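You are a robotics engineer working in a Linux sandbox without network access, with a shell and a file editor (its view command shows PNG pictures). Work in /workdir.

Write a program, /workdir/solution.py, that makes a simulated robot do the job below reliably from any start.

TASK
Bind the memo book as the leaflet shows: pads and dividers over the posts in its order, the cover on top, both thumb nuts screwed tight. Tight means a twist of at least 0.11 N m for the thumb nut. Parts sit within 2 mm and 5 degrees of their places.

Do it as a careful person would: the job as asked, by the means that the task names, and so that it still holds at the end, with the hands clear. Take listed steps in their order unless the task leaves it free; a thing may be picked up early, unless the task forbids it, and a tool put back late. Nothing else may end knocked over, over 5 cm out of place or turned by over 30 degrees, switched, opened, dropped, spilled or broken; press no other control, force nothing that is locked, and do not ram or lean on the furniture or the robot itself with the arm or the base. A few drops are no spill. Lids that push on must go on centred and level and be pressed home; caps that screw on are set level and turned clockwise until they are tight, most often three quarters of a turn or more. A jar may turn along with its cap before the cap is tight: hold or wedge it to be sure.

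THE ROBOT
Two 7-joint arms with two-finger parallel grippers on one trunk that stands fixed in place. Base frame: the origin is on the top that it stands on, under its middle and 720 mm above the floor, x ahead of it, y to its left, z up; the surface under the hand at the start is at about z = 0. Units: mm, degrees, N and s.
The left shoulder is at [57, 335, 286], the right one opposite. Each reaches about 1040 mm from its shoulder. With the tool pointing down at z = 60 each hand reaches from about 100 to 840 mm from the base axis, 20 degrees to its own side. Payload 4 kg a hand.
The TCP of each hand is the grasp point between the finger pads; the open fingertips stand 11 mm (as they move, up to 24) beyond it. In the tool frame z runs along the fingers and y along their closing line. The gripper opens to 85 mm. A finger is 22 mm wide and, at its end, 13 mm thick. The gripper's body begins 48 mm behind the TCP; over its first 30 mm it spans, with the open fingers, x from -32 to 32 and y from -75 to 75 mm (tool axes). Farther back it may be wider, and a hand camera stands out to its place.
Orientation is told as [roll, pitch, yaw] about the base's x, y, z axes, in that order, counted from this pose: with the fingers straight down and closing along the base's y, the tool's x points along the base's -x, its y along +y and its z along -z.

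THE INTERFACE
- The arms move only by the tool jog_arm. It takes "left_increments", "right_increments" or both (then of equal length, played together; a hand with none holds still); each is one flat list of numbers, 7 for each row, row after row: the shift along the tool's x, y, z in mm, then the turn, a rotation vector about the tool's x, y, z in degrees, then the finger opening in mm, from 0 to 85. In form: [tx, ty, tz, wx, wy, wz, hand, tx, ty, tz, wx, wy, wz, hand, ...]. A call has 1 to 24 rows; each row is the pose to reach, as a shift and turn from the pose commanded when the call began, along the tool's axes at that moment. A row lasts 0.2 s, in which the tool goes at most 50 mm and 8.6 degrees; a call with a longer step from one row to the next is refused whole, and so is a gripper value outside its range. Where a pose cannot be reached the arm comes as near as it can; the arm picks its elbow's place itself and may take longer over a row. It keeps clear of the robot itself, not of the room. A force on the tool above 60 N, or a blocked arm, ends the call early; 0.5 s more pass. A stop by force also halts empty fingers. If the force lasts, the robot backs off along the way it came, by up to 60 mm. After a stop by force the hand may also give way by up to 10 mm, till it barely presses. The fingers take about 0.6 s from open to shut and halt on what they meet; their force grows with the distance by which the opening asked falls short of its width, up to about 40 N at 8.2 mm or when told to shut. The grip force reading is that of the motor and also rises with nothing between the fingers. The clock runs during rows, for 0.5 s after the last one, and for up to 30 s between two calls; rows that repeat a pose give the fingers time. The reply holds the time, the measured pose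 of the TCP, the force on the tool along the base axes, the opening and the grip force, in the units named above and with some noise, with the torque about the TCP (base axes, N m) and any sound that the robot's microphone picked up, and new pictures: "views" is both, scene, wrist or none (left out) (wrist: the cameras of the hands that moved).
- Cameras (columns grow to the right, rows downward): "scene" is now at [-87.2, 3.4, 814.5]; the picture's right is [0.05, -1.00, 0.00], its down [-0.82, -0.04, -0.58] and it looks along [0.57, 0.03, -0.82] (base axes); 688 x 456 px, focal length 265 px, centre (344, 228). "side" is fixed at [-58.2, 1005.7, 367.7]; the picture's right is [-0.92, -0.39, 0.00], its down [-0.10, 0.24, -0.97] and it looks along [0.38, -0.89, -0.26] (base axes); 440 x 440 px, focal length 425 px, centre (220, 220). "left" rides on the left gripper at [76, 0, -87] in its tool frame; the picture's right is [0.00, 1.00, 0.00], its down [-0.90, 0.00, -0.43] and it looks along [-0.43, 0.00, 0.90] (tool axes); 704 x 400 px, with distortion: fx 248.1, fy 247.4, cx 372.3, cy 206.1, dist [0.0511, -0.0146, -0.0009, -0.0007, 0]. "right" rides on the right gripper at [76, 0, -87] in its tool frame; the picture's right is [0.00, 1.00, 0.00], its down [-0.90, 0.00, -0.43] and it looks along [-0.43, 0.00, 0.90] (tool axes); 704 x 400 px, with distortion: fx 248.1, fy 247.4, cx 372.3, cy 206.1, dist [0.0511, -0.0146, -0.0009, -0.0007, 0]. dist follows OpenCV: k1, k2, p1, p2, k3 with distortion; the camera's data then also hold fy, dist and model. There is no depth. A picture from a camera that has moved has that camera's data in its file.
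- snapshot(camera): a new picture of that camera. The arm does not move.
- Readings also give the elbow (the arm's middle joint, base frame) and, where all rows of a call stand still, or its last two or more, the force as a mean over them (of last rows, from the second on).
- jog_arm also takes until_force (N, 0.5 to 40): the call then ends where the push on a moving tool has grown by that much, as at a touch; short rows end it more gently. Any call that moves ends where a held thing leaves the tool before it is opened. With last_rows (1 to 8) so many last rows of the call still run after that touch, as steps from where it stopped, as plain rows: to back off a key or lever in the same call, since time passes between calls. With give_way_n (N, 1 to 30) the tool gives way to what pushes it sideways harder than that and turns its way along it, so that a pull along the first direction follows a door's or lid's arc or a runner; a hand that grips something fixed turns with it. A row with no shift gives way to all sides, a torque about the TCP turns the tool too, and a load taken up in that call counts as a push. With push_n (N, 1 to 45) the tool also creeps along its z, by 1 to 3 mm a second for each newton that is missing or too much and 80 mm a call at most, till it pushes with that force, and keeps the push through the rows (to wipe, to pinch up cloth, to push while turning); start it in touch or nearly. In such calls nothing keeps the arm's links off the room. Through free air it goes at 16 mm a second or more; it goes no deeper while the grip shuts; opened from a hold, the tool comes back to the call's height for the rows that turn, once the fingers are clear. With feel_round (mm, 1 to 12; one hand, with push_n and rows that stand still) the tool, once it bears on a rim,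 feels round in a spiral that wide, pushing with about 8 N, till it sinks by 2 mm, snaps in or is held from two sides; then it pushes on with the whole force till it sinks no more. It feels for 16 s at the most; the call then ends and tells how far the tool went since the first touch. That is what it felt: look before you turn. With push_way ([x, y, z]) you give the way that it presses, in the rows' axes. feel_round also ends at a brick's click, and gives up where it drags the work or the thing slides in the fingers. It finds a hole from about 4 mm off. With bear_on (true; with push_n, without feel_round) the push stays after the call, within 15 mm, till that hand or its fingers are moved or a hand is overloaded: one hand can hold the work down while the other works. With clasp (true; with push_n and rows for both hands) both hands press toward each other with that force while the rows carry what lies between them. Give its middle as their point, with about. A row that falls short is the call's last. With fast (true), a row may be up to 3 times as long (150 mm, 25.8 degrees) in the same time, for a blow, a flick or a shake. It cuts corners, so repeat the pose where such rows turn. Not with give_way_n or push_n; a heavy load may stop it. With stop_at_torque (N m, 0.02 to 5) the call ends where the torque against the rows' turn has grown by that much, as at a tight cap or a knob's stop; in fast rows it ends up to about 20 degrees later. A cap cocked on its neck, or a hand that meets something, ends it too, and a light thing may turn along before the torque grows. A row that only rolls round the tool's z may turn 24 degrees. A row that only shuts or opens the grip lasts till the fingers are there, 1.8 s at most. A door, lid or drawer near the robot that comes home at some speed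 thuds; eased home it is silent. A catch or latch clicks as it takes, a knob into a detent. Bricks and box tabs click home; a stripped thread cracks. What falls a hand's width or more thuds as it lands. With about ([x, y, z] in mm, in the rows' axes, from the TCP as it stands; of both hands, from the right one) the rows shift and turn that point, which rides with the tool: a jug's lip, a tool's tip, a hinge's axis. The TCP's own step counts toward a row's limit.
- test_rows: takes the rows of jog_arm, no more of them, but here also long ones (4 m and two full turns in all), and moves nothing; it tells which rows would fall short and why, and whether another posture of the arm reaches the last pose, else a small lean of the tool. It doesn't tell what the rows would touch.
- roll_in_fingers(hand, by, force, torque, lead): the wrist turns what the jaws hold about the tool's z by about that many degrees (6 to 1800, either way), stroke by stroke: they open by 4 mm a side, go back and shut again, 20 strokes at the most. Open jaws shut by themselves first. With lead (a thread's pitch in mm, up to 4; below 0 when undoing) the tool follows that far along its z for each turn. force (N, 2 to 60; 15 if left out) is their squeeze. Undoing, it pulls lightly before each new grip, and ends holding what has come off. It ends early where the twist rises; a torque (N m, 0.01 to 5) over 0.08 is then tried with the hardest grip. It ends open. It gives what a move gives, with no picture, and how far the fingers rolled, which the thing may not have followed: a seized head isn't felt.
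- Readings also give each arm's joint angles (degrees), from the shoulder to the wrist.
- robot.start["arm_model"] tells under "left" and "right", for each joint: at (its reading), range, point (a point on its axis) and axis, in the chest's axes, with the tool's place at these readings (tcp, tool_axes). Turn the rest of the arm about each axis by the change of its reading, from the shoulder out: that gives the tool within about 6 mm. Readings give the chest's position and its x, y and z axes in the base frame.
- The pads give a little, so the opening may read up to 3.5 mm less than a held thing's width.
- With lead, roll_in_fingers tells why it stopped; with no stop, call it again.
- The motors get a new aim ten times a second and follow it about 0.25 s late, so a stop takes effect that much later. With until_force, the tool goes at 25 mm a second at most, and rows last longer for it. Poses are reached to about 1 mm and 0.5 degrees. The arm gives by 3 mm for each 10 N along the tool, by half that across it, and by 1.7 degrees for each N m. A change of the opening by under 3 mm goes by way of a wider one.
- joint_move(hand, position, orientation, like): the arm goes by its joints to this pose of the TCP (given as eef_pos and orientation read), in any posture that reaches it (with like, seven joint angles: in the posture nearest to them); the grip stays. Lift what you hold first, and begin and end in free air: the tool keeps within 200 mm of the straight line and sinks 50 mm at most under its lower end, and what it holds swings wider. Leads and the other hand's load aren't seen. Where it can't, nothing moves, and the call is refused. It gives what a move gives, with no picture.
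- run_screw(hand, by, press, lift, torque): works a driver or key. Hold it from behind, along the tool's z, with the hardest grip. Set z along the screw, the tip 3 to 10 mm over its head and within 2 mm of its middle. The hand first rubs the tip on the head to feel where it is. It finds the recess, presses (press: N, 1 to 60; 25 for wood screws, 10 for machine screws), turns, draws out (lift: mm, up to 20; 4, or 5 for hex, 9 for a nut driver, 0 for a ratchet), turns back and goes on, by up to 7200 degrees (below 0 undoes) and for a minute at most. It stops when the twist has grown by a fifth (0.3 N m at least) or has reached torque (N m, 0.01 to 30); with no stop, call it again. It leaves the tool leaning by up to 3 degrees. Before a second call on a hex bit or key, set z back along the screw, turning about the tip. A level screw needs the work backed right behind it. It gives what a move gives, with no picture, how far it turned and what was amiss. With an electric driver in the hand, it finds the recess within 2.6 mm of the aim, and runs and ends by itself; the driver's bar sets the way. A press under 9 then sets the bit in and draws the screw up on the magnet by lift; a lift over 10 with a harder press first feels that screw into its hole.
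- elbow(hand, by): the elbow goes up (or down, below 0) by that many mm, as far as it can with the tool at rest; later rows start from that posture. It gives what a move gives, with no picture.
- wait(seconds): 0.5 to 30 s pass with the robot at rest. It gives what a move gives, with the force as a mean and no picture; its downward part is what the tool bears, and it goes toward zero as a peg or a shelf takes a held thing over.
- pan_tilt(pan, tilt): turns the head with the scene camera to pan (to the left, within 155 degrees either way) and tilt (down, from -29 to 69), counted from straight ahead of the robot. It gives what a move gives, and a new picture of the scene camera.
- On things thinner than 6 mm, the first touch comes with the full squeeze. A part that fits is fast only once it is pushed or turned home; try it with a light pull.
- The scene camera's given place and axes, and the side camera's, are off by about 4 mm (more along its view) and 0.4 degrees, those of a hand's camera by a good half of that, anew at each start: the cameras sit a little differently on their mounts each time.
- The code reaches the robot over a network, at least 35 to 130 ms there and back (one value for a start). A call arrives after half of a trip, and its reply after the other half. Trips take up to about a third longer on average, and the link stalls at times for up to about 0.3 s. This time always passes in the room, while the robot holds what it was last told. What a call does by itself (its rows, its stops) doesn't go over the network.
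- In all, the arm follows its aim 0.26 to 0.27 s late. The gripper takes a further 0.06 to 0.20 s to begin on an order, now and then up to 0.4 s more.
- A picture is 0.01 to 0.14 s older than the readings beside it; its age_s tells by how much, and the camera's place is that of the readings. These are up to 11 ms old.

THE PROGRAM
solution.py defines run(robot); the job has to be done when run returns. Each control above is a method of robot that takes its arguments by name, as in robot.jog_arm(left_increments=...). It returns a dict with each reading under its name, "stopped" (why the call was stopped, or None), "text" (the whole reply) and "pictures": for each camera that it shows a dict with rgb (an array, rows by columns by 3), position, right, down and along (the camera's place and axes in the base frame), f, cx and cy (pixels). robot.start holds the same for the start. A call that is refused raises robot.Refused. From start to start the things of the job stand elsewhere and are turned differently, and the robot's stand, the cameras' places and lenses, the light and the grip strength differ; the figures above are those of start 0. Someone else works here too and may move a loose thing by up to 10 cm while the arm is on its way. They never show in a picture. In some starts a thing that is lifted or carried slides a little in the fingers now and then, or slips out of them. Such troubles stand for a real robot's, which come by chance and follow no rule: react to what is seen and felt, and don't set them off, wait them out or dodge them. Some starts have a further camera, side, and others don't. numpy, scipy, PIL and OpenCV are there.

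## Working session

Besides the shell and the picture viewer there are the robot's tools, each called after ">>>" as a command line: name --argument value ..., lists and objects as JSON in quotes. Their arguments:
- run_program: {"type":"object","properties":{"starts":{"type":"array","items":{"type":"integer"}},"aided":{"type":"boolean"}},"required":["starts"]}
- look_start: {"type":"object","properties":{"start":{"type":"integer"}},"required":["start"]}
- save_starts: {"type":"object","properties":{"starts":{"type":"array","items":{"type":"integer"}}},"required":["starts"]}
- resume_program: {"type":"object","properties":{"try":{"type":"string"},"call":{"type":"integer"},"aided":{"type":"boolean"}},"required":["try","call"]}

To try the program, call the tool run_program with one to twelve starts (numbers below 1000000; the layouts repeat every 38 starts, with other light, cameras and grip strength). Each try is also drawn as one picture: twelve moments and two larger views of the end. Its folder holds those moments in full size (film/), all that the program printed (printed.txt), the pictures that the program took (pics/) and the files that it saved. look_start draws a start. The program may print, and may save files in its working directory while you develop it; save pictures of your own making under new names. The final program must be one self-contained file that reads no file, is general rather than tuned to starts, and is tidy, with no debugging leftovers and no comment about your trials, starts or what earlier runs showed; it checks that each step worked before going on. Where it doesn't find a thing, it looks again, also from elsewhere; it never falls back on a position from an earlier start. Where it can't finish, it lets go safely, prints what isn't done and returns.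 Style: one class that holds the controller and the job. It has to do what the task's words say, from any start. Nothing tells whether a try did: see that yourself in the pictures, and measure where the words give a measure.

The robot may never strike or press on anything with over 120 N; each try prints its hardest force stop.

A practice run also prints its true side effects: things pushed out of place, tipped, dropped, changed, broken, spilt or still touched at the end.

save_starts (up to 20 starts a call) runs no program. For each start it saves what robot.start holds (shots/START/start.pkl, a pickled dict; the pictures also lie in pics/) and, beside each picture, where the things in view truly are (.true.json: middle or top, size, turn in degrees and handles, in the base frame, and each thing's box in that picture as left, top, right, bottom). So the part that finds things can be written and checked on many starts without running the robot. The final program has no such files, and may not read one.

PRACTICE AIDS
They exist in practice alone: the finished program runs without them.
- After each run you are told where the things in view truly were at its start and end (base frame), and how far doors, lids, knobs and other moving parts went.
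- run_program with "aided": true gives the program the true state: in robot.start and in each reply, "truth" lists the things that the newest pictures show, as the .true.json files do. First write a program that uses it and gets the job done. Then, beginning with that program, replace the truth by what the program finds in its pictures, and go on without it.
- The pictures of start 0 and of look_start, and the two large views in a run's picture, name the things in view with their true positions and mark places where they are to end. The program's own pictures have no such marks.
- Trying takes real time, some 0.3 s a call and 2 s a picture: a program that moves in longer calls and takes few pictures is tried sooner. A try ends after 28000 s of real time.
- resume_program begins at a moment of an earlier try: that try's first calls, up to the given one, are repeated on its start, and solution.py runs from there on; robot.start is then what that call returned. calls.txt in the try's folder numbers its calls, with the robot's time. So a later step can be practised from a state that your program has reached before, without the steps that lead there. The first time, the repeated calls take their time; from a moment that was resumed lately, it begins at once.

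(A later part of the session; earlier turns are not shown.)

```bash
cd /workdir; cat dev/parts/p_job.py
```

```text
    # ----------------------------------------------------------------------------------------------------- binding

    def ready_for_book(self):
        held = self.held
        return self.strain_at_book(held.hand, held.name, held.grip, held.width, self.ground_at_book(), slack=1.5) < np.inf

    def slide_down(self, seat):
        """Lowers the held sheet over the posts, easing it sideways where it rubs; tells whether it is on them."""
        hand = self.held.hand
        for _ in range(3):
            before = self.held_bottom()
            if before > POST_TOP - 5:
                self.creep(hand, shifted(self.pose(hand), UP * (max(seat, POST_TOP - 7) - before)), 4.5, 20)
            if self.held_bottom() < POST_TOP - 5:
                self.creep(hand, shifted(self.pose(hand), UP * (seat - self.held_bottom())), 4.5, 4)
            if self.held_bottom() < seat + 1.5 or self.held_bottom() > before - 0.7:
                break
            self.move(hand, shifted(self.pose(hand), np.clip(0.25 * self.force(hand), -0.7, 0.7) * [1, 1, 0]))
        return self.held_bottom() < max(seat + 1.5, POST_TOP - 7)

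    def thread(self):
        """Puts the held sheet over the posts and tells whether it lies in its place then."""
        held = self.held

        def tool_at(bottom):
            return self.on_posts(held.name, bottom) @ inverse(held.grip)

        for x, y in ((0, 0), (0, 0), (1.6, 0), (-1.6, 0), (0, 1.6), (0, -1.6)):
            if not self.carry(tool_at(POST_TOP + 20)) or not self.ready_for_book():
                break
            self.align(held.hand, shifted(tool_at(POST_TOP + 3.5), [x, y, 0]))
            if self.slide_down(self.seat_for(held.name, held.grip, held.width, self.ground_at_book())):
                self.let_go()
                break
            self.move(held.hand, shifted(self.pose(held.hand), UP * 15), 5)
        if self.held is not None:
            self.set_down()
            return False
        return self.over_book(self.last_places[held.name], 200, 140) and self.lies_bound(held.hand, held.name)

    def looks_at_book(self, hand):
        """Yields pictures of the book, from another side each time."""
        yaw = 90 if np.sin(np.radians(yaw_and_lean(self.pose(hand))[0])) > 0 else -90
        for turned, distance in ((0, 185), (90, 200), (-90, 230)):
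            yield from self.look_at(hand, self.book[:3, 3] + UP * self.stack_top(), distance, (0,), yaw + turned)

    def feel_height(self, hand, spot, expected, force):
        """Presses the shut fingertips on a spot of the book and tells how high that lies."""
        self.set_opening(hand, 0)
        place, yaw = apply(self.book, [*spot, 0]) * [1, 1, 0], yaw_and_lean(self.pose(hand))[0]
        for turned, pitch in itertools.product((0, 180), (0, 12, -12)):
            tool = tool_pose(place + UP * (expected + 11 * abs(np.sin(np.radians(pitch)))), yaw + turned, pitch) @ frame((0, 0, -fingertip(0)))
            above = shifted(tool, UP * (POST_TOP + 18 - expected))
            if self.reachable(hand, tool, 0) and self.travel(hand, above):
                self.align(hand, above)
                self.creep(hand, shifted(tool, -UP * 4), force, 12)
                height = expected + self.pose(hand)[2, 3] - tool[2, 3]
                self.move(hand, above, 15)
                return height
        return np.inf

    def seen_on_posts(self, hand, name):
        """A picture that shows a sheet with both posts through it, and how far it is from its place then."""
        home = self.on_posts(name, self.stack_top())
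        for view in self.looks_at_book(hand):
            fit = fit_sheet([view], name, [shifted(home, UP * z) for z in (0, 6, 14)], (), (2, 2, 5, 4, 4, 2), (9, 5, 2.5, 2.5))
            off = step_between(home, fit.pose)
            if fit.score > 0.45 and np.linalg.norm(off[:2]) < 3.5 and abs(off[5]) < 4:
                return SimpleNamespace(view=view, flat=off[2] < 2 and np.linalg.norm(off[3:5]) < 3)
        return None

    def lies_bound(self, hand, name):
        """Checks that a sheet lies flat on the stack with both posts through it, and presses it home if it hangs high."""
        seen, top = self.seen_on_posts(hand, name), self.stack_top() + SHEET_SIZE[name][2]
        if seen and not seen.flat:
            seen = self.feel_height(hand, (0, HOLES[0, 1] - 4), top, 10) < top + 2 and self.seen_on_posts(hand, name)
        if seen:
            self.bound.append(name)
            self.measure_posts(seen.view)
        return bool(seen)

    def start_nut(self):
        """Sets the held nut level on a free post and turns it on; tells whether it stays there."""
        held, post = self.held, self.free_post()

        def tool_at(bottom):
            tool = self.screwing_pose(held.hand, post, 0)
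            return shifted(tool, (self.on_post(post, bottom) - tool @ held.grip)[:3, 3])

        for x, y in ((0, 0), (0, 0), (1.3, 0), (-1.3, 0), (0, 1.3), (0, -1.3)):
            if not self.carry(tool_at(POST_TOP + 16)):
                break
            self.align(held.hand, shifted(tool_at(POST_TOP + 3), [x, y, 0]))
            self.creep(held.hand, shifted(self.pose(held.hand), -UP * 11), 3, 20)
            self.jog(held.hand, [self.pose(held.hand)], hold=5, push_n=4)
            if self.width(held.hand) > held.width - 4.5 and self.held_bottom() < POST_TOP - 1.8:
                self.held = None
                self.roll(held.hand, 360)
                return self.sits_on_post(held.hand, post)
            self.move(held.hand, shifted(self.pose(held.hand), UP * 15), 5)
        if self.held is not None:
            self.set_down()
        return False

    def roll(self, hand, by):
        """Turns the nut between a hand's fingers clockwise and tells whether it took the full twist."""
        reply = self.call("roll_in_fingers", hand=hand, by=by, force=15, torque=TIGHTEN_TO, lead=THREAD_PITCH)
        self.opening[hand] = 34.0
        return "rose to the torque" in (reply["stopped"] or "")

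    def sits_on_post(self, hand, post):
        self.move(hand, shifted(self.pose(hand), UP * 30), 10)
        home = self.on_post(post, self.stack_top() + 2)
        for view in self.looks_at_book(hand):
            pose = fit_outline([view], NUT_OUTLINE, home, (1.5, 1.5, 3, 0, 0, 0), (7, 4, 2.5), "brass")
            if support([view], NUT_OUTLINE, pose, "brass").rim > 0.5 and pose_gap(pose, home)[0] < 6:
                self.started.append(post)
                return True
        return False

    def tighten(self, post):
        """Turns the nut on a post till it takes the full twist, and tells whether it did."""
        height = self.stack_top() + 5.5 + fingertip(2 * NUT_RADIUS)
        for hand in sorted(HANDS, key=lambda hand: hand != self.active):
            tool = self.screwing_pose(hand, post, height)
            if self.reachable(hand, tool, 40):
                self.take_turn(hand)
                if self.travel(hand, shifted(tool, UP * 28), opening=34):
                    took = any(self.align(hand, tool_pose(tool[:3, 3], yaw_and_lean(self.pose(hand))[0])) and self.roll(hand, 720)
                               for _ in range(6))
                    self.move(hand, shifted(self.pose(hand), UP * 30), 10, opening=34)
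                    return took
        return False

    def holds_tight(self, post):
        """Checks that a nut still takes the full twist, and that it bears on the cover."""
        top = self.stack_top() + NUT_HEIGHT
        return self.tighten(post) and self.feel_height(self.active, HOLES[post], top, 3) < top + 1.0

    def bring(self, name, fit_on):
        """Fetches a thing, clearing the way to it, till fit_on has put it in its place."""
        for _ in range(14):
            move = self.prepare_move(name)
            if move.push:
                self.shove(move.thing, move.push)
            elif self.pick(move):
                if not (move.for_book and self.ready_for_book()):
                    self.set_down()
                elif fit_on():
                    return
        raise RuntimeError(f"the {title(name)} could not be put on")

    # ----------------------------------------------------------------------------------------------------- the job

    def get_to_know_the_bench(self):
        """Finds the book, the leaflet and the parts, and returns the sheets in the order in which they go on."""
        self.find_the_book()
        views, order, measured = [], None, False
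        for hand in self.hands_by_reach(self.book[:3, 3])[::-1]:
            measured |= self.calibrate(hand, (0.7, 0.7, 0, 0, 0, 0.5) if measured else (9, 9, 0, 0, 0, 3))
            order = order or self.read_leaflet()
            views += self.survey_views(hand)
        if not measured:
            raise RuntimeError("the posts could not be measured")
        self.take_in(views, self.bench[:3, 3], 480)
        self.sweep(self.all_found)
        return [*order, "cover"]

    def bind_book(self):
        for name in self.get_to_know_the_bench():
            self.bring(name, self.thread)
        for _ in HOLES:
            self.bring("nut", self.start_nut)
            self.tighten(self.started[-1])
        self.tight = [post for post in self.started if self.holds_tight(post)]

    def run(self):
        trouble = "a nut did not come tight"
        try:
            self.bind_book()
        except RuntimeError as error:
            trouble = str(error)
        if self.held is not None:
            self.set_down()
        for hand in HANDS:
            self.park(hand)
        left = [title(name) for name in SHEET_SIZE if name not in self.bound] + ["thumb nut"] * (len(HOLES) - len(self.tight))
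        print(f"Not done: {trouble}. Still to be bound or tightened: {', '.join(left)}." if left
              else f"The book is bound in the leaflet's order, and both nuts took {TIGHTEN_TO} N m.")


def run(robot):
    MemoBinder(robot).run()
```

```bash
cd /workdir; cat dev/parts/o_pick.py
```

```text
    # ------------------------------------------------------------------------------------- choosing the next grasp

    def seat_for(self, name, grip, width, ground):
        """The lowest height to which the fingers can take a sheet on the posts."""
        seat = self.stack_top() + max(0.4, overhang(name, grip, width) + 0.7)
        tool = self.on_posts(name, seat) @ inverse(grip)
        return seat + max(0.0, -finger_room(ground, tool[None], (width, width + 10), 1)[0])

    def screwing_pose(self, hand, post, height):
        """The upright tool over a post, with the wrist in the middle of its range."""
        place = apply(self.book, [*HOLES[post], height - BOOK_FACE])
        return tool_pose(place, heading(place - self.arms[hand].shoulder) + 180)

    def free_post(self):
        return next(post for post in range(len(HOLES)) if post not in self.started)

    def strain_at_book(self, hand, name, grip, width, ground, slack=0.0):
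        """The strain with which a hand brings a thing to its place in the book as it holds it; infinite where it cannot."""
        if name == "nut":
            upright = abs(level_pitch(grip)) < 3 + 2 * slack
            return self.strain(hand, self.screwing_pose(hand, self.free_post(), 75), 40) if upright else np.inf
        low, high = (self.on_posts(name, bottom) @ inverse(grip) for bottom in (self.stack_top(), POST_TOP + 20))
        if not within_reach(self.arms[hand], low) or abs(inverse(grip)[0, 3]) > 40 + 4 * slack or tilt_of(low[:3, 2]) > 24 + 2 * slack \
                or self.seat_for(name, grip, width, ground) > min(POST_TOP - 5.5, self.stack_top() + 9) + slack:
            return np.inf
        return max(self.strain(hand, low, width + 10), self.strain(hand, high, width))

    def ground_at_book(self, but=()):
        return height_map(self.solids(but, book=False), self.book[:3, 3])

    def strain_of_descent(self, hand, tool, opening, solids):
        """The strain with which a hand comes down to a pose among the things on the table; infinite where it cannot."""
        strain = self.strain(hand, tool, opening, by_feel=True)
        if strain == np.inf or not within_reach(self.arms[hand], shifted(tool, UP * 110)) or clearance([tool], HAND_BODY, [TABLE, *solids]) < 5:
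            return np.inf
        way = self.way_up(tool, opening)
        return max(strain, 3 * ramp(way.gap, 8, 0), self.strain(hand, way.high)) if way.gap > 0 else np.inf

    def grasps(self, thing, for_book, without=None, hands=HANDS):
        """For each hand and each way round, the best grasp that it can reach; the cheapest first."""
        solids, at_book = self.solids((thing, without)), self.ground_at_book((thing, without))
        plans = (nut_grasps if thing.name == "nut" else sheet_grasps)(thing, height_map(solids, thing.pose[:3, 3]))
        for plan in plans:
            plan.cost += 2.5 * sum(same_grasp(plan.tool, miss) for miss in self.misses)
        plans.sort(key=lambda plan: plan.cost)
        options = []
        for hand, flip in itertools.product(hands, (STILL, HALF_TURN)):
            best, yaw = None, yaw_and_lean(self.pose(hand))[0]
            for plan in itertools.islice((plan for plan in plans if within_reach(self.arms[hand], plan.tool)), 400):
                if best and plan.cost >= best.cost:
                    break
                grasp = SimpleNamespace(**{**vars(plan), "hand": hand, "tool": plan.tool @ flip, "grip": flip @ plan.grip})
                grasp.cost += abs(wrap(yaw_and_lean(grasp.tool)[0] - yaw)) / 400 + abs(level_pitch(grasp.grip) - setting_pitch(grasp.grip)) / 5
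                limit = best.cost if best else np.inf
                grasp.cost += self.strain_of_descent(hand, grasp.tool, grasp.opening, solids) if grasp.cost < limit else 0
                if for_book and grasp.cost < limit:
                    grasp.cost += min(3.5, self.strain_at_book(hand, thing.name, grasp.grip, grasp.width, at_book))
                best = grasp if grasp.cost < limit else best
            if best:
                best.cost += 0.4 * self.hands_by_reach(thing.pose[:3, 3]).index(hand)
                options.append(best)
        return sorted(options, key=lambda grasp: grasp.cost)

    def best_push(self, sheet, for_book):
        """The shove after which a sheet is easiest to take, if a hand can give it."""
        solids, best, options = self.solids([sheet]), SimpleNamespace(cost=np.inf), []
        for push in sheet_pushes(sheet, height_map(solids + self.room(), sheet.pose[:3, 3], 170)):
            option = SimpleNamespace(cost=np.inf)
            for (extra, tool), hand, flip in itertools.product(push.tools, HANDS, (STILL, HALF_TURN)):
                cost = push.cost + extra + 2.5 * sum(same_grasp(tool, miss) for miss in self.misses) + 0.3 * (hand != self.active)
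                if cost < option.cost:
                    cost += max(self.strain_of_descent(hand, pose @ flip, 0, solids) for pose in (tool, shifted(tool, push.shift)))
                if cost < option.cost:
                    option = SimpleNamespace(hand=hand, tool=tool @ flip, shift=push.shift, result=push.result, cost=cost)
            options.append(option)
        for option in sorted(options, key=lambda option: option.cost):
            if option.cost + 1 >= best.cost:
                break
            then = self.grasps(SimpleNamespace(name=sheet.name, pose=option.result), for_book, without=sheet)
            option.cost += then[0].cost if then else np.inf
            best = min(best, option, key=lambda each: each.cost)
        return best

    def hinders_binding(self, thing):
        points = apply(thing.pose, face_points(thing.name, 0)) if thing.name != "nut" else corners_of(thing)
        return (self.over_book(points, 146, 62) | self.over_book(points, 50, 90)).any()

    def next_move(self, wanted):
        """What to do next: take the wanted thing, put another aside for its sake, or shove it to where it can be taken."""
        thing = next((other for other in self.loose_things() if self.hinders_binding(other)), wanted)
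        for _ in range(4):
            above = [other for other in self.loose_things() if other is not thing and thing.name != "nut" and lies_on(other, thing)]
            thing = max(above, key=lambda other: other.pose[2, 3], default=thing)
        move = SimpleNamespace(thing=thing, for_book=thing is wanted, grasps=self.grasps(thing, thing is wanted), push=None)
        cost = move.grasps[0].cost if move.grasps else 30.0
        for other in self.loose_things() if cost > 5.5 else ():
            if other is not thing and gap_between(other, thing) < 24 and (other.name == "nut" or not any(
                    lies_on(upper, other) for upper in self.loose_things() if upper is not other)):
                aside, then = self.grasps(other, False), self.grasps(thing, thing is wanted, without=other)
                if aside and then and max(aside[0].cost, then[0].cost) + 2 < cost:
                    move, cost = SimpleNamespace(thing=other, for_book=False, grasps=aside, push=None), max(aside[0].cost, then[0].cost)
        if cost > 6.5 and thing.name != "nut" and thing.views is self.close_views:
            push = self.best_push(thing, thing is wanted)
            if push.cost + 1 < cost:
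                return SimpleNamespace(thing=thing, for_book=False, grasps=[], push=push)
        return move

    def prepare_move(self, name):
        """The next move toward binding a thing, once what it takes has been seen from close by."""
        self.close_views, inspected = [], []
        for _ in range(12):
            if self.wanted(name) is None:
                self.search(name)
            if self.wanted(name) is None:
                raise RuntimeError(f"the {title(name)} was not found")
            self.last_places[name] = self.wanted(name).pose[:3, 3]
            move = self.next_move(self.wanted(name))
            again = inspected.count(move.thing.name)
            if move.thing.views is self.close_views and (move.thing.score > 0.7 and (move.grasps or move.push) or again > 1):
                return move
            self.inspect(move.thing, move.grasps[0] if move.grasps else None, 90 * again)
            inspected.append(move.thing.name)
        raise RuntimeError(f"the {title(name)} could not be seen clearly")

    # ---------------------------------------------------------------------------------- taking up and putting down

    def still_there(self, thing, view):
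        """Checks in a last picture that a thing lies where it did, and refines its pose."""
        cover = self.cards() + self.book_boxes()
        if thing.name == "nut":
            fresh = fit_nut([view], thing.pose, cover)
            refined = right_way_round([view, *thing.views], fit_nut([view, *thing.views], fresh.pose, cover, (2.5,)).pose, cover)
        else:
            fresh = fit_sheet([view], thing.name, [thing.pose], cover, (4, 4, 3, 3, 3, 3), (9, 5, 2.5, 2.5))
            refined = fit_outline([view, *thing.views], SHEET_OUTLINES[thing.name], fresh.pose, (3, 3, 4, 4, 4, 3), (4, 2.5),
                                  material_of(thing.name), cover)
        if fresh.score < 0.6 * thing.score or np.linalg.norm((fresh.pose - thing.pose)[:2, 3]) > 4:
            return False
        thing.pose = refined
        return True

    def reach_down(self, hand, tool, opening, short=1.5):
        """Lowers the fingers to a pose beside a thing and tells whether they got there without meeting anything."""
        if not self.align(hand, self.way_up(tool, opening).near, opening=opening, until_force=6):
            return False
        if self.creep(hand, tool, 3.5, 10):
            self.move(hand, tool, hold=1)
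        return (inverse(tool) @ self.pose(hand))[2, 3] > -short

    def withdraw(self, hand):
        """Takes empty fingers back up from among the things."""
        way = self.way_up(self.pose(hand), self.opening[hand])
        self.jog(hand, line(self.pose(hand), way.near, 15) + line(way.near, way.high, 15))

    def shove(self, sheet, push):
        self.take_turn(push.hand)
        self.misses.append(push.tool)
        if self.travel(push.hand, self.way_up(push.tool, 0).high, opening=85, look=True) and self.still_there(sheet, self.view(push.hand)):
            if self.reach_down(push.hand, push.tool, 0, short=4):
                self.creep(push.hand, shifted(self.pose(push.hand), push.shift), 6, 0)
                self.move(push.hand, shifted(self.pose(push.hand), -3 * unit(push.shift)))
                sheet.pose = push.result
            self.withdraw(push.hand)

    def pick(self, move):
        """Takes a thing up and tells whether it is in the hand then."""
        thing = move.thing
        for grasp in move.grasps:
            self.take_turn(grasp.hand)
            if self.travel(grasp.hand, self.way_up(grasp.tool, grasp.opening).high, opening=85, look=True):
                break
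        else:
            self.misses += [grasp.tool for grasp in move.grasps]
            return False
        hand = grasp.hand
        if not self.still_there(thing, self.view(hand)):
            return False
        grasp = next(iter(self.grasps(thing, move.for_book, hands=[hand])), None)
        if grasp is None or not self.travel(hand, self.way_up(grasp.tool, grasp.opening).high, height=0):
            return False
        if self.reach_down(hand, grasp.tool, grasp.opening) and self.set_opening(hand, grasp.width - 9) \
                and -4 < self.width(hand) - width_of(thing.name) < 5:
            grip = inverse(self.pose(hand)) @ grasp.tool @ grasp.grip
            self.held = SimpleNamespace(hand=hand, name=thing.name, thing=thing, width=self.width(hand), grip=shifted(grip, [0, -grip[1, 3], 0]))
            self.sheets.pop(thing.name, None)
            self.nuts = [nut for nut in self.nuts if nut is not thing]
            way = self.way_up(self.pose(hand), self.width(hand), UP)
            if self.creep(hand, way.near, 15, 0):
                self.move(hand, way.high, 15, hold=1, look=True)
            if self.still_held():
                return True
        else:
            self.set_opening(hand, grasp.opening)
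            self.withdraw(hand)
        self.misses.append(grasp.tool)
        return False

    def held_pose(self):
        return self.pose(self.held.hand) @ self.held.grip

    def held_bottom(self):
        """The height of the middle of the held thing's underside."""
        return self.held_pose()[2, 3] - (NUT_HEIGHT if self.held.name == "nut" else SHEET_SIZE[self.held.name][2]) / 2

    def still_held(self):
        """Feels whether the thing is still in the fingers, and looks how it sits there now."""
        held, view = self.held, self.view(self.held.hand)
        self.last_places[held.name] = self.held_pose()[:3, 3]
        if self.width(held.hand) < held.width - 4.5:
            self.held = None
            return False
        fit = fit_held(view, held.name, self.held_pose())
        if fit.score > 0.5:
            held.grip = inverse(view.tool) @ fit.pose
        return True

    def carry(self, goal):
        """Takes the held thing to a tool pose, just over the posts' height; tells whether it got there."""
        held = self.held
        load = np.array([(*apply(held.grip, [x, 0, 0]), 30) for x in ((0,) if held.name == "nut" else (-40, 0, 45))])
        self.raise_elbow(held.hand)
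        arrived = self.travel(held.hand, goal, POST_TOP + 8 + hanging_depth(held, self.pose(held.hand)), load, look=True)
        return self.still_held() and arrived

    def let_go(self):
        held, self.held = self.held, None
        self.set_opening(held.hand, held.width + 11)
        self.move(held.hand, self.pose(held.hand) @ frame((0, 0, -25)), 8)

    def plain_grips(self, name):
        """The hands and grips by which a thing that lies on the bare table can be bound, with their costs."""
        height = NUT_HEIGHT if name == "nut" else SHEET_SIZE[name][2]
        thing, at_book = SimpleNamespace(name=name, pose=frame(UP * height / 2), standing=True), self.ground_at_book()
        plans = [plan for plan in (nut_grasps if name == "nut" else sheet_grasps)(thing, height_map([], np.zeros(3)))
                 if plan.opening > plan.width + 12 and plan.cost < 2.4 and abs(plan.tool[0, 3]) < 10 and abs(plan.tool[2, 1]) < 0.01]
        plans = {(round(level_pitch(plan.grip)), round(heading(plan.tool[:3, 0]) / 90)): plan for plan in sorted(plans, key=lambda plan: -plan.cost)}
        grips = [(plan.cost + self.strain_at_book(hand, name, flip @ plan.grip, plan.width, at_book), hand, plan.tool @ flip)
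                 for plan, hand, flip in itertools.product(plans.values(), HANDS, (STILL, HALF_TURN))]
        return sorted((grip for grip in grips if grip[0] < np.inf), key=lambda grip: grip[0])

    def free_places(self):
        """Yields tool poses that set the held thing on a bare part of the table, first those from which it is easily bound."""
        held, here, grips = self.held, self.pose(self.held.hand), self.plain_grips(self.held.name)
        ground = height_map(self.solids() + self.room(), self.bench[:3, 3], 540, 5.0)
        needed = grid(*(np.arange(-half, half + 1, 10) for half in ((40, 40) if held.name == "nut" else (70, 50))), [0])
        spots = apply(self.bench, grid(np.arange(-260, 200, 20), np.arange(-460, 461, 20), [0]))
        spots, yaw, options = spots[spots[:, 0] > 130], yaw_and_lean(here)[0], []
        for turned in range(-180, 180, 30):
            free = height_at(ground, spots[:, None] + needed @ turn(UP * (yaw + turned)).T, 10).max(1) == 0
            options += [(np.linalg.norm(spot - here[:3, 3]) + 0.5 * np.linalg.norm(spot - self.bench[:3, 3]) + abs(turned), turned, tuple(spot))
                        for spot in spots[free]]
        options.sort()
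        for allowed in (grips[0][0] + 0.8, grips[0][0] + 2.5, None) if grips else (None,):
            for _, turned, spot in options[:60] + options[60::7]:
                tool = tool_pose((0, 0, 0), yaw + turned, setting_pitch(held.grip))
                tool = shifted(tool, spot - (tool @ held.grip)[:3, 3] * [1, 1, 0] + UP * hanging_depth(held, tool))
                lying = frame(spot, turn(UP * heading((tool @ held.grip)[:3, 0])))
                if max(self.strain(held.hand, tool, held.width + 11), self.strain(held.hand, shifted(tool, UP * 60), held.width)) < 2.5 and (
                        allowed is None or any(cost + self.strain(hand, lying @ grip) < allowed for cost, hand, grip in grips if cost < allowed)):
                    yield tool

    def set_down(self):
        """Lays the held thing on the table; where no free place can be reached, on what is under it."""
        held = self.held
        for tool in itertools.islice(self.free_places(), 0, 30, 5):
            if self.carry(shifted(tool, UP * 60)) or self.held is None:
                break
        if self.held is None:
            return
        here = self.pose(held.hand)
        self.creep(held.hand, shifted(here, -UP * (here[2, 3] - hanging_depth(held, here) + 3)), 3, 11)
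        place, along = self.held_pose()[:3, 3] * [1, 1, 0], heading(self.held_pose()[:3, 0])
        self.let_go()
        self.last_places[held.name] = place
        thing = SimpleNamespace(**{**vars(held.thing), "views": None, "standing": True})
        if held.name == "nut":
            thing.pose = frame(place + UP * NUT_HEIGHT / 2)
            self.nuts.append(thing)
        else:
            thing.pose = frame(place + UP * SHEET_SIZE[held.name][2] / 2, turn(UP * along))
            thing.fits = {material_of(held.name): SimpleNamespace(name=held.name, pose=thing.pose, score=thing.score)}
            self.sheets[held.name] = thing
```

```bash
cd /workdir; sed -n 288,372p runs/022_start52/log.txt | cut -c1-240; ls runs/022_start52 runs/022_start52/film; cat runs/022_start52/printed.txt | tail -5
```

```text
 969.1    =lies_bound -> True 
 969.1   =thread -> True 
 969.1  bring nut start_nut
 969.1   next move[nut(190.4,-279.1,8.4 y0 t0.0) s0.91 book=True ['l2.3', 'l2.6', 'r6.3', 'r7.3'] grasp[l<190.4,-279.1,29.0 y-60 t0> c2.3 u-0 p-0 r0 o41 b11.0]] 2.7s
 981.5   =take_in 2items [ 190.4 -279.1    8.4] 160 -> None nut(190.3,-278.7,7.1 y0 t0.0)s0.91 err[ 0.3  0.3 -0.9]y0t0
 981.5   next move[nut(190.3,-278.7,7.1 y0 t0.0) s0.91 book=True ['l2.2', 'l2.3', 'r7.7', 'r8.6'] grasp[l<190.3,-278.7,27.7 y-150 t0> c2.2 u-0 p0 r-0 o41 b11.0]] 1.9s
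 981.5   pick move[nut(190.3,-278.7,7.1 y0 t0.0) s0.91 book=True ['l2.2', 'l2.3', 'r7.7', 'r8.6'] grasp[l<190.3,-278.7,27.7 y-150 t0> c2.2 u-0 p0 r-0 o41 b11.0]]
 985.8    =still_there nut(190.2,-278.8,6.7 y0 t0.0) s0.91 view -> True  err[ 0.2  0.2 -1.3]y0t0
 996.2    =creep left <190.2,-278.8,27.3 y-150 t0> 3.5 10 -> True <189.4,-279.7,27.2 y-150 t0> F[0.6 0.4 0.2] w40.2
 997.2    =reach_down left <190.2,-278.8,27.3 y-150 t0> 40.6 -> True <190.1,-279.3,27.3 y-150 t0> F[ 0.   0.6 -0.2] w40.2
 998.7    =set_opening left 11.6 -> True <189.9,-279.3,27.3 y-150 t0> F[0.6 0.3 0.1] w20.3
1001.1    =creep left <189.9,-279.3,59.3 y-150 t0> 15 0 -> True <189.8,-277.5,59.4 y-150 t0> F[ 0.   0.  -0.1] w20.3
1002.5    =still_held -> True grip[ 1.2 -0.5 20. ] p0.4 r0.5 fit0.77 err[ 0.1 -0.  -0.3]y0t0
1002.5   =pick -> True 
1002.5   start_nut
1006.4    =still_held -> True grip[ 2.3 -0.5 18.8] p0.5 r0.5 fit0.73 err[ 1.1 -0.7  0.2]y0t1
1009.6    =creep left <307.0,-278.4,75.4 y112 t0> 3 20 -> False <306.8,-279.0,80.2 y112 t0> F[-0.1  1.4  0.1] w20.3
1033.7    =roll left 360 -> False <307.2,-280.1,79.3 y-68 t0> F[-0.6 -0.1 -0.4] w31.5
1044.3    =sits_on_post left 0 -> True 
1044.3   =start_nut -> True 
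1044.3  tighten 0
1099.2   =roll left 720 -> False <308.2,-279.9,77.4 y-68 t0> F[-0.4  0.8  0. ] w31.9
1159.9   =roll left 720 -> False <308.6,-279.8,75.2 y-68 t1> F[ 0.7  0.4 -0.2] w31.5
1204.1   ! roll_in_fingers the twist at the wrist rose to the torque asked for  334.0
1204.1   =roll left 720 -> True <307.7,-279.7,80.4 y-47 t1> F[ 0.2  0.6 -0.7] w31.5
1205.8  =tighten -> True 
1205.8  bring nut start_nut
1205.8   next move[nut(395.9,-445.8,6.4 y0 t0.0) s0.64 book=True ['r2.3', 'r2.5', 'l9.8', 'l10.3'] grasp[r<395.9,-445.8,27.0 y105 t0> c2.3 u0 p0 r0 o41 b11.0]] 1.6s
1217.5   =take_in 2items [ 395.9 -445.8    6.4] 160 -> None nut(396.4,-446.6,7.2 y0 t0.0)s0.82 err[ 0.4 -0.6 -0.8]y0t0
1217.5   next move[nut(396.4,-446.6,7.2 y0 t0.0) s0.82 book=True ['r2.3', 'r2.5', 'l8.7', 'l9.6'] grasp[r<396.4,-446.6,27.8 y105 t0> c2.3 u-0 p-0 r-0 o41 b11.0]] 1.4s
1217.5   pick move[nut(396.4,-446.6,7.2 y0 t0.0) s0.82 book=True ['r2.3', 'r2.5', 'l8.7', 'l9.6'] grasp[r<396.4,-446.6,27.8 y105 t0> c2.3 u-0 p-0 r-0 o41 b11.0]]
1221.1    =still_there nut(396.4,-446.5,7.2 y0 t0.0) s0.82 view -> True  err[ 0.4 -0.5 -0.8]y0t0
1232.1    =creep right <396.4,-446.5,27.8 y105 t0> 3.5 10 -> True <395.9,-445.4,28.2 y105 t0> F[ 0.7 -0.2 -0.4] w40.6
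1233.1    =reach_down right <396.4,-446.5,27.8 y105 t0> 40.6 -> True <396.5,-446.1,27.3 y105 t0> F[ 0.1 -0.8  0.1] w40.6
1234.5    =set_opening right 11.6 -> True <396.4,-446.1,27.2 y105 t0> F[ 0.   0.5 -0.6] w21.1
1236.9    =creep right <396.4,-446.1,59.2 y105 t0> 15 0 -> True <396.3,-446.8,58.8 y105 t0> F[0.3 0.2 0.4] w21.1
1238.3    =still_held -> True grip[ 1.   0.2 18.5] p0.2 r-0.5 fit0.73 err[ 0.3 -0.9  0.6]y0t0
1238.3   =pick -> True 
1238.3   start_nut
1241.3    =still_held -> True grip[ 1.9  0.2 17.3] p0.0 r-0.5 fit0.65 err[ 2.3 -0.7  2.7]y0t-0
1246.4    =creep right <306.5,-361.0,74.3 y173 t0> 3 20 -> False <306.8,-360.6,80.4 y173 t0> F[ 1.3 -0.1  0.2] w21.1
1250.5    =still_held -> True grip[ 2.3  0.  17.7] p-0.1 r-0.5 fit0.67 err[ 2.1 -0.7  2.4]y0t-6
1254.7    =creep right <305.4,-360.4,74.4 y173 t0> 3 20 -> False <305.4,-360.4,85.4 y173 t0> F[0.4 0.6 0.4] w20.3
1258.8    =still_held -> True grip[ 2.6 -0.1 17. ] p0.0 r-0.5 fit0.76 err[2.1 0.  2.9]y0t-7
1263.1    =creep right <306.1,-361.0,72.7 y173 t0> 3 20 -> False <305.7,-360.6,84.0 y173 t0> F[ 0.5 -0.3  0.4] w20.3
1267.2    =still_held -> True grip[ 2.6 -0.1 17. ] p0.0 r-0.5 fit0.40 err[ 4.3 -0.6  0.9]y0t-36
1271.5    =creep right <303.9,-360.7,73.8 y173 t0> 3 20 -> False <303.2,-359.8,83.8 y173 t0> F[ 0.4  0.1 -0.6] w20.3
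1275.6    =still_held -> True grip[ 2.6 -0.1 17. ] p0.0 r-0.5 fit0.32 err[ 4.2 -0.5  0.2]y0t-36
1279.8    =creep right <306.1,-359.6,73.5 y173 t1> 3 20 -> False <306.3,-359.3,84.0 y173 t1> F[-0.7 -0.4  0.4] w20.3
1284.0    =still_held -> True grip[ 2.6 -0.1 17. ] p0.0 r-0.5 fit0.37 err[ 4.5 -0.   0.3]y0t-37
1288.6    =creep right <304.6,-361.3,74.1 y173 t0> 3 20 -> False <305.1,-360.4,83.7 y173 t0> F[0.1 1.4 0.7] w20.3
1291.6    set_down
1294.1     =still_held -> True grip[ 2.6 -0.1 17. ] p0.0 r-0.5 fit0.24 err[ 4.7 -0.5  0.6]y0t-37
1298.2     =creep right <365.0,-441.4,21.5 y174 t0> 3 11 -> False <366.1,-440.6,29.0 y174 t0> F[0.5 0.6 0.6] w20.3
1299.6     =set_opening right 32.1 -> True <366.9,-441.3,28.9 y174 t0> F[-0.2 -0.8  0.1] w32.7
1301.1   =start_nut -> False 
1301.1   next move[nut(368.7,-440.7,7.5 y0 t0.0) s0.82 book=True ['r2.3', 'r2.3', 'l7.7', 'l8.4'] grasp[r<368.7,-440.7,28.1 y-180 t0> c2.3 u0 p0 r0 o41 b11.0]] 2.0s
1307.3   =take_in 2items [ 368.7 -440.7    7.5] 160 -> None nut(373.5,-442.0,7.4 y0 t0.0)s0.93 err[ 0.5  0.  -0.6]y0t0
1307.3   next move[nut(373.5,-442.0,7.4 y0 t0.0) s0.93 book=True ['r2.3', 'r2.3', 'l7.8', 'l8.6'] grasp[r<373.5,-442.0,28.0 y-180 t0> c2.3 u-0 p0 r-0 o41 b11.0]] 1.3s
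1307.3   pick move[nut(373.5,-442.0,7.4 y0 t0.0) s0.93 book=True ['r2.3', 'r2.3', 'l7.8', 'l8.6'] grasp[r<373.5,-442.0,28.0 y-180 t0> c2.3 u-0 p0 r-0 o41 b11.0]]
1311.4    =still_there nut(373.5,-442.0,7.4 y0 t0.0) s0.93 view -> True  err[ 0.5 -0.  -0.6]y0t0
1321.5    =creep right <373.5,-442.0,28.0 y-180 t0> 3.5 10 -> True <373.7,-440.7,27.1 y180 t0> F[0. 0. 0.] w40.2
1322.5    =reach_down right <373.5,-442.0,28.0 y-180 t0> 40.6 -> True <373.6,-441.9,28.4 y180 t0> F[-0.1 -0.6 -0.3] w40.2
1323.9    =set_opening right 11.6 -> True <373.6,-441.9,28.5 y180 t0> F[0.  0.5 0.6] w20.6
1326.3    =creep right <373.6,-441.9,60.5 y180 t0> 15 0 -> True <374.4,-441.3,60.5 y180 t0> F[-0.6  0.2  0.3] w20.6
1327.7    =still_held -> True grip[ 0.1  0.1 20.4] p0.1 r0.3 fit0.78 err[ 1.1 -0.1  0.6]y0t0
1327.7   =pick -> True 
1327.7   start_nut
1329.6    =still_held -> True grip[ 0.9  0.1 19.5] p-0.1 r0.2 fit0.65 err[ 1.7 -0.3  2.1]y0t0
1334.3    =creep right <306.8,-359.9,76.2 y173 t0> 3 20 -> False <307.3,-359.5,85.4 y173 t0> F[-2.  -0.3  4.3] w20.5
1338.4    =still_held -> True grip[ 0.9  0.1 19.5] p-0.1 r0.2 fit0.50 err[ 2.1 -0.1 -0.6]y0t-33
1342.9    =creep right <306.7,-360.9,76.0 y173 t0> 3 20 -> False <307.2,-361.1,84.4 y173 t0> F[ 0.1 -0.2  0.8] w20.5
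1347.0    =still_held -> True grip[-1.3  0.3 19.1] p-0.3 r0.3 fit0.54 err[-0.6 -0.8 -0.9]y0t-32
1351.3    =creep right <310.9,-360.2,75.7 y173 t0> 3 20 -> False <310.4,-359.6,85.6 y173 t0> F[-1.   0.2  0.3] w20.5
1355.4    =still_held -> True grip[-3.   0.1 19.4] p-0.6 r0.3 fit0.59 err[-1.9 -0.3 -2.4]y0t-33
1360.1    =creep right <309.0,-361.2,75.4 y173 t0> 3 20 -> False <309.2,-360.5,84.0 y173 t0> F[-0.8 -0.5  0.6] w20.5
1364.2    =still_held -> True grip[-3.   0.1 19.4] p-0.6 r0.3 fit0.47 err[-1.3 -0.2 -3. ]y0t-33
1368.7    =creep right <310.7,-359.0,75.0 y173 t0> 3 20 -> False <310.8,-359.4,84.6 y173 t0> F[-0.8 -0.6  0.3] w20.5
1372.8    =still_held -> True grip[-3.3  1.1 18.2] p-0.6 r0.2 fit0.52 err[-1.9 -0.4 -1.7]y0t-33
1377.2    =creep right <311.8,-361.7,73.8 y173 t0> 3 20 -> False <312.5,-361.1,84.0 y173 t0> F[0.  0.2 0.7] w20.5
1380.3    set_down
1382.9     =still_held -> True grip[-3.3  1.1 18.2] p-0.6 r0.2 fit0.47 err[-1.7 -0.5 -2.4]y0t-33
1387.8     =creep right <371.8,-439.9,22.8 y173 t0> 3 11 -> False <372.6,-439.7,27.6 y173 t0> F[-0.6  0.5  0.6] w20.5
1389.0     =set_opening right 31.6 -> True <373.2,-439.1,27.5 y173 t0> F[-0.5 -0.2  0.1] w31.5
1390.5   =start_nut -> False 
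runs/022_start52:
calls.txt
film
film.png
log.txt
pics
printed.txt
solution.py
trace.pkl

runs/022_start52/film:
00_0s.png
01_55s.png
02_97s.png
03_218s.png
04_326s.png
05_516s.png
06_723s.png
07_1099s.png
08_1286s.png
09_1583s.png
10_1850s.png
11_2178s.png
Not done: the thumb nut could not be put on. Still to be bound or tightened: thumb nut, thumb nut.
```

```bash
cd /workdir; cat dev/pic.py dev/world.py dev/trace.py
```

```text
exec(open('/workdir/dev/world.py').read())
run=sys.argv[1]; views,worlds=load_trace(run); ims=[]
for t in map(float,sys.argv[2:]):
    d=min(views,key=lambda d:abs(d['t']-t)); im=cv2.imdecode(d['png'],1)
    im=cv2.resize(im,(704,400)) if im.shape[1]!=704 else im
    cv2.putText(im,f"{d['t']:.0f} {d['by']}",(4,16),0,.6,(255,255,0),2); ims.append(im)
if len(ims)%2 and len(ims)>1: ims.append(ims[0]*0)
save('pic',np.vstack([np.hstack(ims[i:i+2]) for i in range(0,len(ims),2)]))
import sys,pickle,time; sys.path.insert(0,'/workdir/dev')
import glob
src=''.join(open(f).read() for f in sorted(glob.glob('/workdir/dev/parts/*.py')))
exec(compile(src,'sol','exec'))
tr=open('/workdir/dev/trace.py').read(); exec(tr[tr.index('def _p('):tr.index('def _trace(')]); _truth={}
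np.set_printoptions(linewidth=200, suppress=True)
def load_trace(run): return pickle.load(open(f'/workdir/runs/{run}/trace.pkl','rb'))
def binder(w):
    b=MemoBinder.__new__(MemoBinder); vars(b).update({k:v for k,v in w.items() if k not in('t','wanted')}); b.close_views=[]; [setattr(a,'postures',{}) for a in b.arms.values()]; b.held=None; b.parking={h:b.parking_place(h) for h in HANDS}; b.opening=dict(left=85,right=85); b.last_places={}
    for t in b.loose_things(): t.views=b.close_views
    return b
def as_view(d):
    return prepare(SimpleNamespace(rgb=cv2.imdecode(d['png'],1),**{k:d[k] for k in('lens','camera','dist','tool','mount','opening','t','by','truth','held')}))
def save(name,rgb,scale=1):
    if scale!=1: rgb=cv2.resize(rgb,None,fx=scale,fy=scale,interpolation=cv2.INTER_CUBIC)
    cv2.imwrite(f'/workdir/v/{name}.png',rgb[...,::-1] if rgb.ndim==3 else rgb)
def draw(im,view,outline,pose,col=(0,0,255),sc=1):
    for p in project(view,apply(pose,outline[:,:3])): cv2.circle(im,(int(round((p[0]*sc+(sc-1)/2)*16)),int(round((p[1]*sc+(sc-1)/2)*16))),12,col,-1,cv2.LINE_AA,4)


# ======================= development tracing =======================
import os, re, sys, time, pickle, traceback, functools
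_log = open('log.txt', 'w', buffering=1); _depth = [0]; _views = []; _B = [None]; _truth = {}
np.set_printoptions(linewidth=200, suppress=True)
def L(*a): print(f"{_B[0].state['t']:6.1f} " + ' ' * _depth[0], *a, file=_log)
def _p(P): return f"({P[0,3]:.1f},{P[1,3]:.1f},{P[2,3]:.1f} y{heading(P[:3,0]):.0f} t{tilt_of(P[:3,2]):.1f})"
def _t(P):
    y, l = yaw_and_lean(P); return f"<{P[0,3]:.1f},{P[1,3]:.1f},{P[2,3]:.1f} y{y:.0f} t{np.linalg.norm(l):.0f}>"
def _kind(n): return {'cover': 'front cover', 'nut': 'thumb nut'}.get(n) or ('punched note pad' if n in PADS else 'tab divider')
def _err(n, P):
    c = [t for t in _truth.get('now', []) if t['name'] == _kind(n)]
    if not c: return ''
    q = apply(P, [6.5 if n in DIVIDERS else 0, 0, 0]); t = min(c, key=lambda t: np.linalg.norm(q - t['centre']))
    return f" err{(q - t['centre']).round(1)}y{0 if n == 'nut' else wrap(heading(P[:3,0]) - t['yaw']):.0f}t{tilt_of(P[:3,2]) - t['tilt']:.0f}"
def _s(x):
    if isinstance(x, np.ndarray): return _t(x) if x.shape == (4, 4) else str(x.round(1)) if x.size < 8 else 'arr'
    if isinstance(x, float): return f'{x:.1f}'
    if isinstance(x, SimpleNamespace):
        if hasattr(x, 'rgb'): return 'view'
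        if hasattr(x, 'grasps'): return f"move[{x.thing.name}{_p(x.thing.pose)} s{x.thing.score:.2f} book={x.for_book} {[g.hand[0] + f'{g.cost:.1f}' for g in x.grasps]} {_s(x.push or (x.grasps[0] if x.grasps else ''))}]"
        if hasattr(x, 'bite'): return f"grasp[{x.hand[0]}{_t(x.tool)} c{x.cost:.1f} u{inverse(x.grip)[0,3]:.0f} p{level_pitch(x.grip):.0f} r{np.degrees(np.arcsin(x.grip[1,2])):.0f} o{x.opening:.0f} b{x.bite:.1f}]"
        if hasattr(x, 'shift'): return f"push[{x.hand[0]}{_t(x.tool)} c{x.cost:.1f} by{x.shift.round()} to{_p(x.result)}]"
        if hasattr(x, 'pose'): return f"{getattr(x, 'name', '')}{_p(x.pose)} s{getattr(x, 'score', 0):.2f}"
        return 'ns'
    if isinstance(x, list): return f'{len(x)}items' if x and not isinstance(x[0], str) else str(x)
    return getattr(x, '__name__', None) or str(x)
def _trace(name, enter=True, after=None, quiet=None):
    f = getattr(MemoBinder, name)
    def g(self, *a, **k):
        if enter: L(name, *[_s(x) for x in a]); _depth[0] += 1
        try: r = f(self, *a, **k)
        finally: _depth[0] -= enter
        if not (quiet and quiet(r)): L('=' + name, *([] if enter else [_s(x) for x in a]), '->', _s(r), after(self, *a) if after else '')
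        return r
    g.__name__ = name; setattr(MemoBinder, name, g)
def _hand(b, h=None, *a):
    h = h if isinstance(h, str) else b.active
    return f"{_t(b.pose(h))} F{b.force(h)} w{b.width(h)}"
def _world(b, views, place, radius):
    return ' '.join(f"{t.name}{_p(t.pose)}s{t.score:.2f}{_err(t.name, t.pose) if radius < 300 else ''}" for t in b.loose_things() + (b.boards if radius > 300 else []) if setattr(t, 'score', getattr(t, 'score', 0)) or radius > 300 or t.views is views) + (f" missing {[n for n in SHEET_SIZE if n not in b.sheets and n not in b.bound]} nuts{len(b.nuts)}" if not b.all_found() else '')
for n in ('bring', 'search', 'sweep', 'pick', 'shove', 'thread', 'set_down', 'start_nut', 'tighten', 'holds_tight', 'lies_bound'): _trace(n, quiet=lambda r: r is None)
_trace('calibrate', False, lambda b, h, l: f"{_p(b.book)} mount{b.mounts[h][:3,3].round(1)}")
_trace('read_leaflet', False, lambda b: _p(b.leaflet))
_trace('take_in', False, _world)
_trace('reach_down', False, _hand); _trace('creep', False, _hand); _trace('set_opening', False, _hand); _trace('roll', False, _hand)
_trace('still_there', False, lambda b, t, v: _err(t.name, t.pose))
_trace('still_held', False, lambda b: f"grip{b.held.grip[:3,3].round(1)} p{level_pitch(b.held.grip):.1f} r{np.degrees(np.arcsin(b.held.grip[1,2])):.1f} fit{_fit[0]:.2f}{_err(b.held.name, b.held_pose())}" if b.held else _hand(b))
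_trace('slide_down', False, lambda b, s: f"bottom {b.held_bottom():.1f}")
_trace('feel_height', False); _trace('sits_on_post', False); _trace('measure_posts', False, lambda b, v: _p(b.book))
_trace('ready_for_book', False, quiet=lambda r: r)
_trace('travel', False, lambda b, h, *a: f"{_hand(b, h)} q{b.joints(h).round()}", quiet=lambda r: r)
_trace('look_at', False, quiet=lambda r: r); _trace('park', False, quiet=lambda r: r)
_fit = [0]; _fh = fit_held
def fit_held(*a):
    r = _fh(*a); _fit[0] = r.score; return r
_fs = fit_sheet
def fit_sheet(*a, **k):
    r = _fs(*a, **k)
    if sys._getframe(1).f_code.co_name in ('seen_on_posts', 'still_there'): L(' fit', _s(r), _err(r.name, r.pose))
    return r
_call = MemoBinder.call
def _call2(self, control, **k):
    r = _call(self, control, **k); _truth['calls'] = _truth.get('calls', 0) + 1
    if control == 'joint_move': L('! joint_move', k['hand'])
    if r.get('truth'): _truth['now'] = r['truth']
    if r['stopped'] and 'changed by as much' not in r['stopped']: L('!', control, r['stopped'][:150], r['text'][:150] if r['stopped'] == 'refused' else '', r.get('fingers rolled', ''))
    for line_ in r['text'].split('\n'):
        if re.search('sound|heard|thud|click|crack|microphone', line_): L('!!', line_[:150])
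    return r
MemoBinder.call = _call2
_ra = MemoBinder.robot_agrees
def _ra2(self, hand, poses):
    picked = [poses[i] for i in np.unique(np.linspace(0, len(poses) - 1, 24).round().astype(int))]
    try: t = self.robot.test_rows(**self.rows(hand, picked))["text"]
    except self.robot.Refused as e: t = 'would fall short ' + str(e)
    if 'would fall short' in t: L('disagree', _t(self.pose(hand)), _t(poses[-1]), t[:170])
    return 'would fall short' not in t
MemoBinder.robot_agrees = _ra2
_vw = MemoBinder.view
def _vw2(self, camera):
    v = _vw(self, camera)
    _views.append(dict(t=self.state['t'], by=sys._getframe(1).f_code.co_name, png=cv2.imencode('.png', v.rgb)[1], truth=self.state.get('truth'),
                       held=self.held and (self.held.name, self.held.grip.copy()), book=self.book, bound=list(self.bound),
                       **{k: getattr(v, k) for k in ('lens', 'camera', 'dist', 'tool', 'mount', 'opening')}))
    return v
MemoBinder.view = _vw2
_worlds = []; _nm = MemoBinder.next_move
def _nm2(self, wanted):
    strip = lambda t: SimpleNamespace(**{k: v for k, v in vars(t).items() if k not in ('views', 'fits')})
    _worlds.append(dict(t=self.state['t'], wanted=wanted.name, sheets={n: strip(t) for n, t in self.sheets.items()}, nuts=[strip(t) for t in self.nuts], boards=[strip(t) for t in self.boards],
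                        state={k: v for k, v in self.state.items() if k not in ('pictures', 'truth')},
                        **{k: pickle.loads(pickle.dumps(getattr(self, k))) for k in ('book', 'bench', 'leaflet', 'bound', 'started', 'misses', 'mounts', 'active')}, arms={h: SimpleNamespace(**{**vars(a), 'postures': {}}) for h, a in self.arms.items()}))
    t0 = time.process_time(); r = _nm(self, wanted); L('next', _s(r), f'{time.process_time() - t0:.1f}s'); return r
MemoBinder.next_move = _nm2
def run(robot):
    t0 = time.time(); b = _B[0] = MemoBinder(robot)
    try: b.run()
    except Exception: L(traceback.format_exc()); print(traceback.format_exc()[-400:])
    finally:
        L(f"END bound {len(b.bound)} tight {len(b.tight)} real {time.time() - t0:.0f} cpu {time.process_time():.0f} pics {len(_views)} mem {__import__('resource').getrusage(0).ru_maxrss // 1000}")
        pickle.dump((_views, _worlds), open('trace.pkl', 'wb'))
```

```bash
cd /workdir; export OMP_NUM_THREADS=1 OPENBLAS_NUM_THREADS=1; python dev/pic.py 022_start52 969 1002 1006 1044 1238 1241 1250 1258
```

```text
(no output)
```

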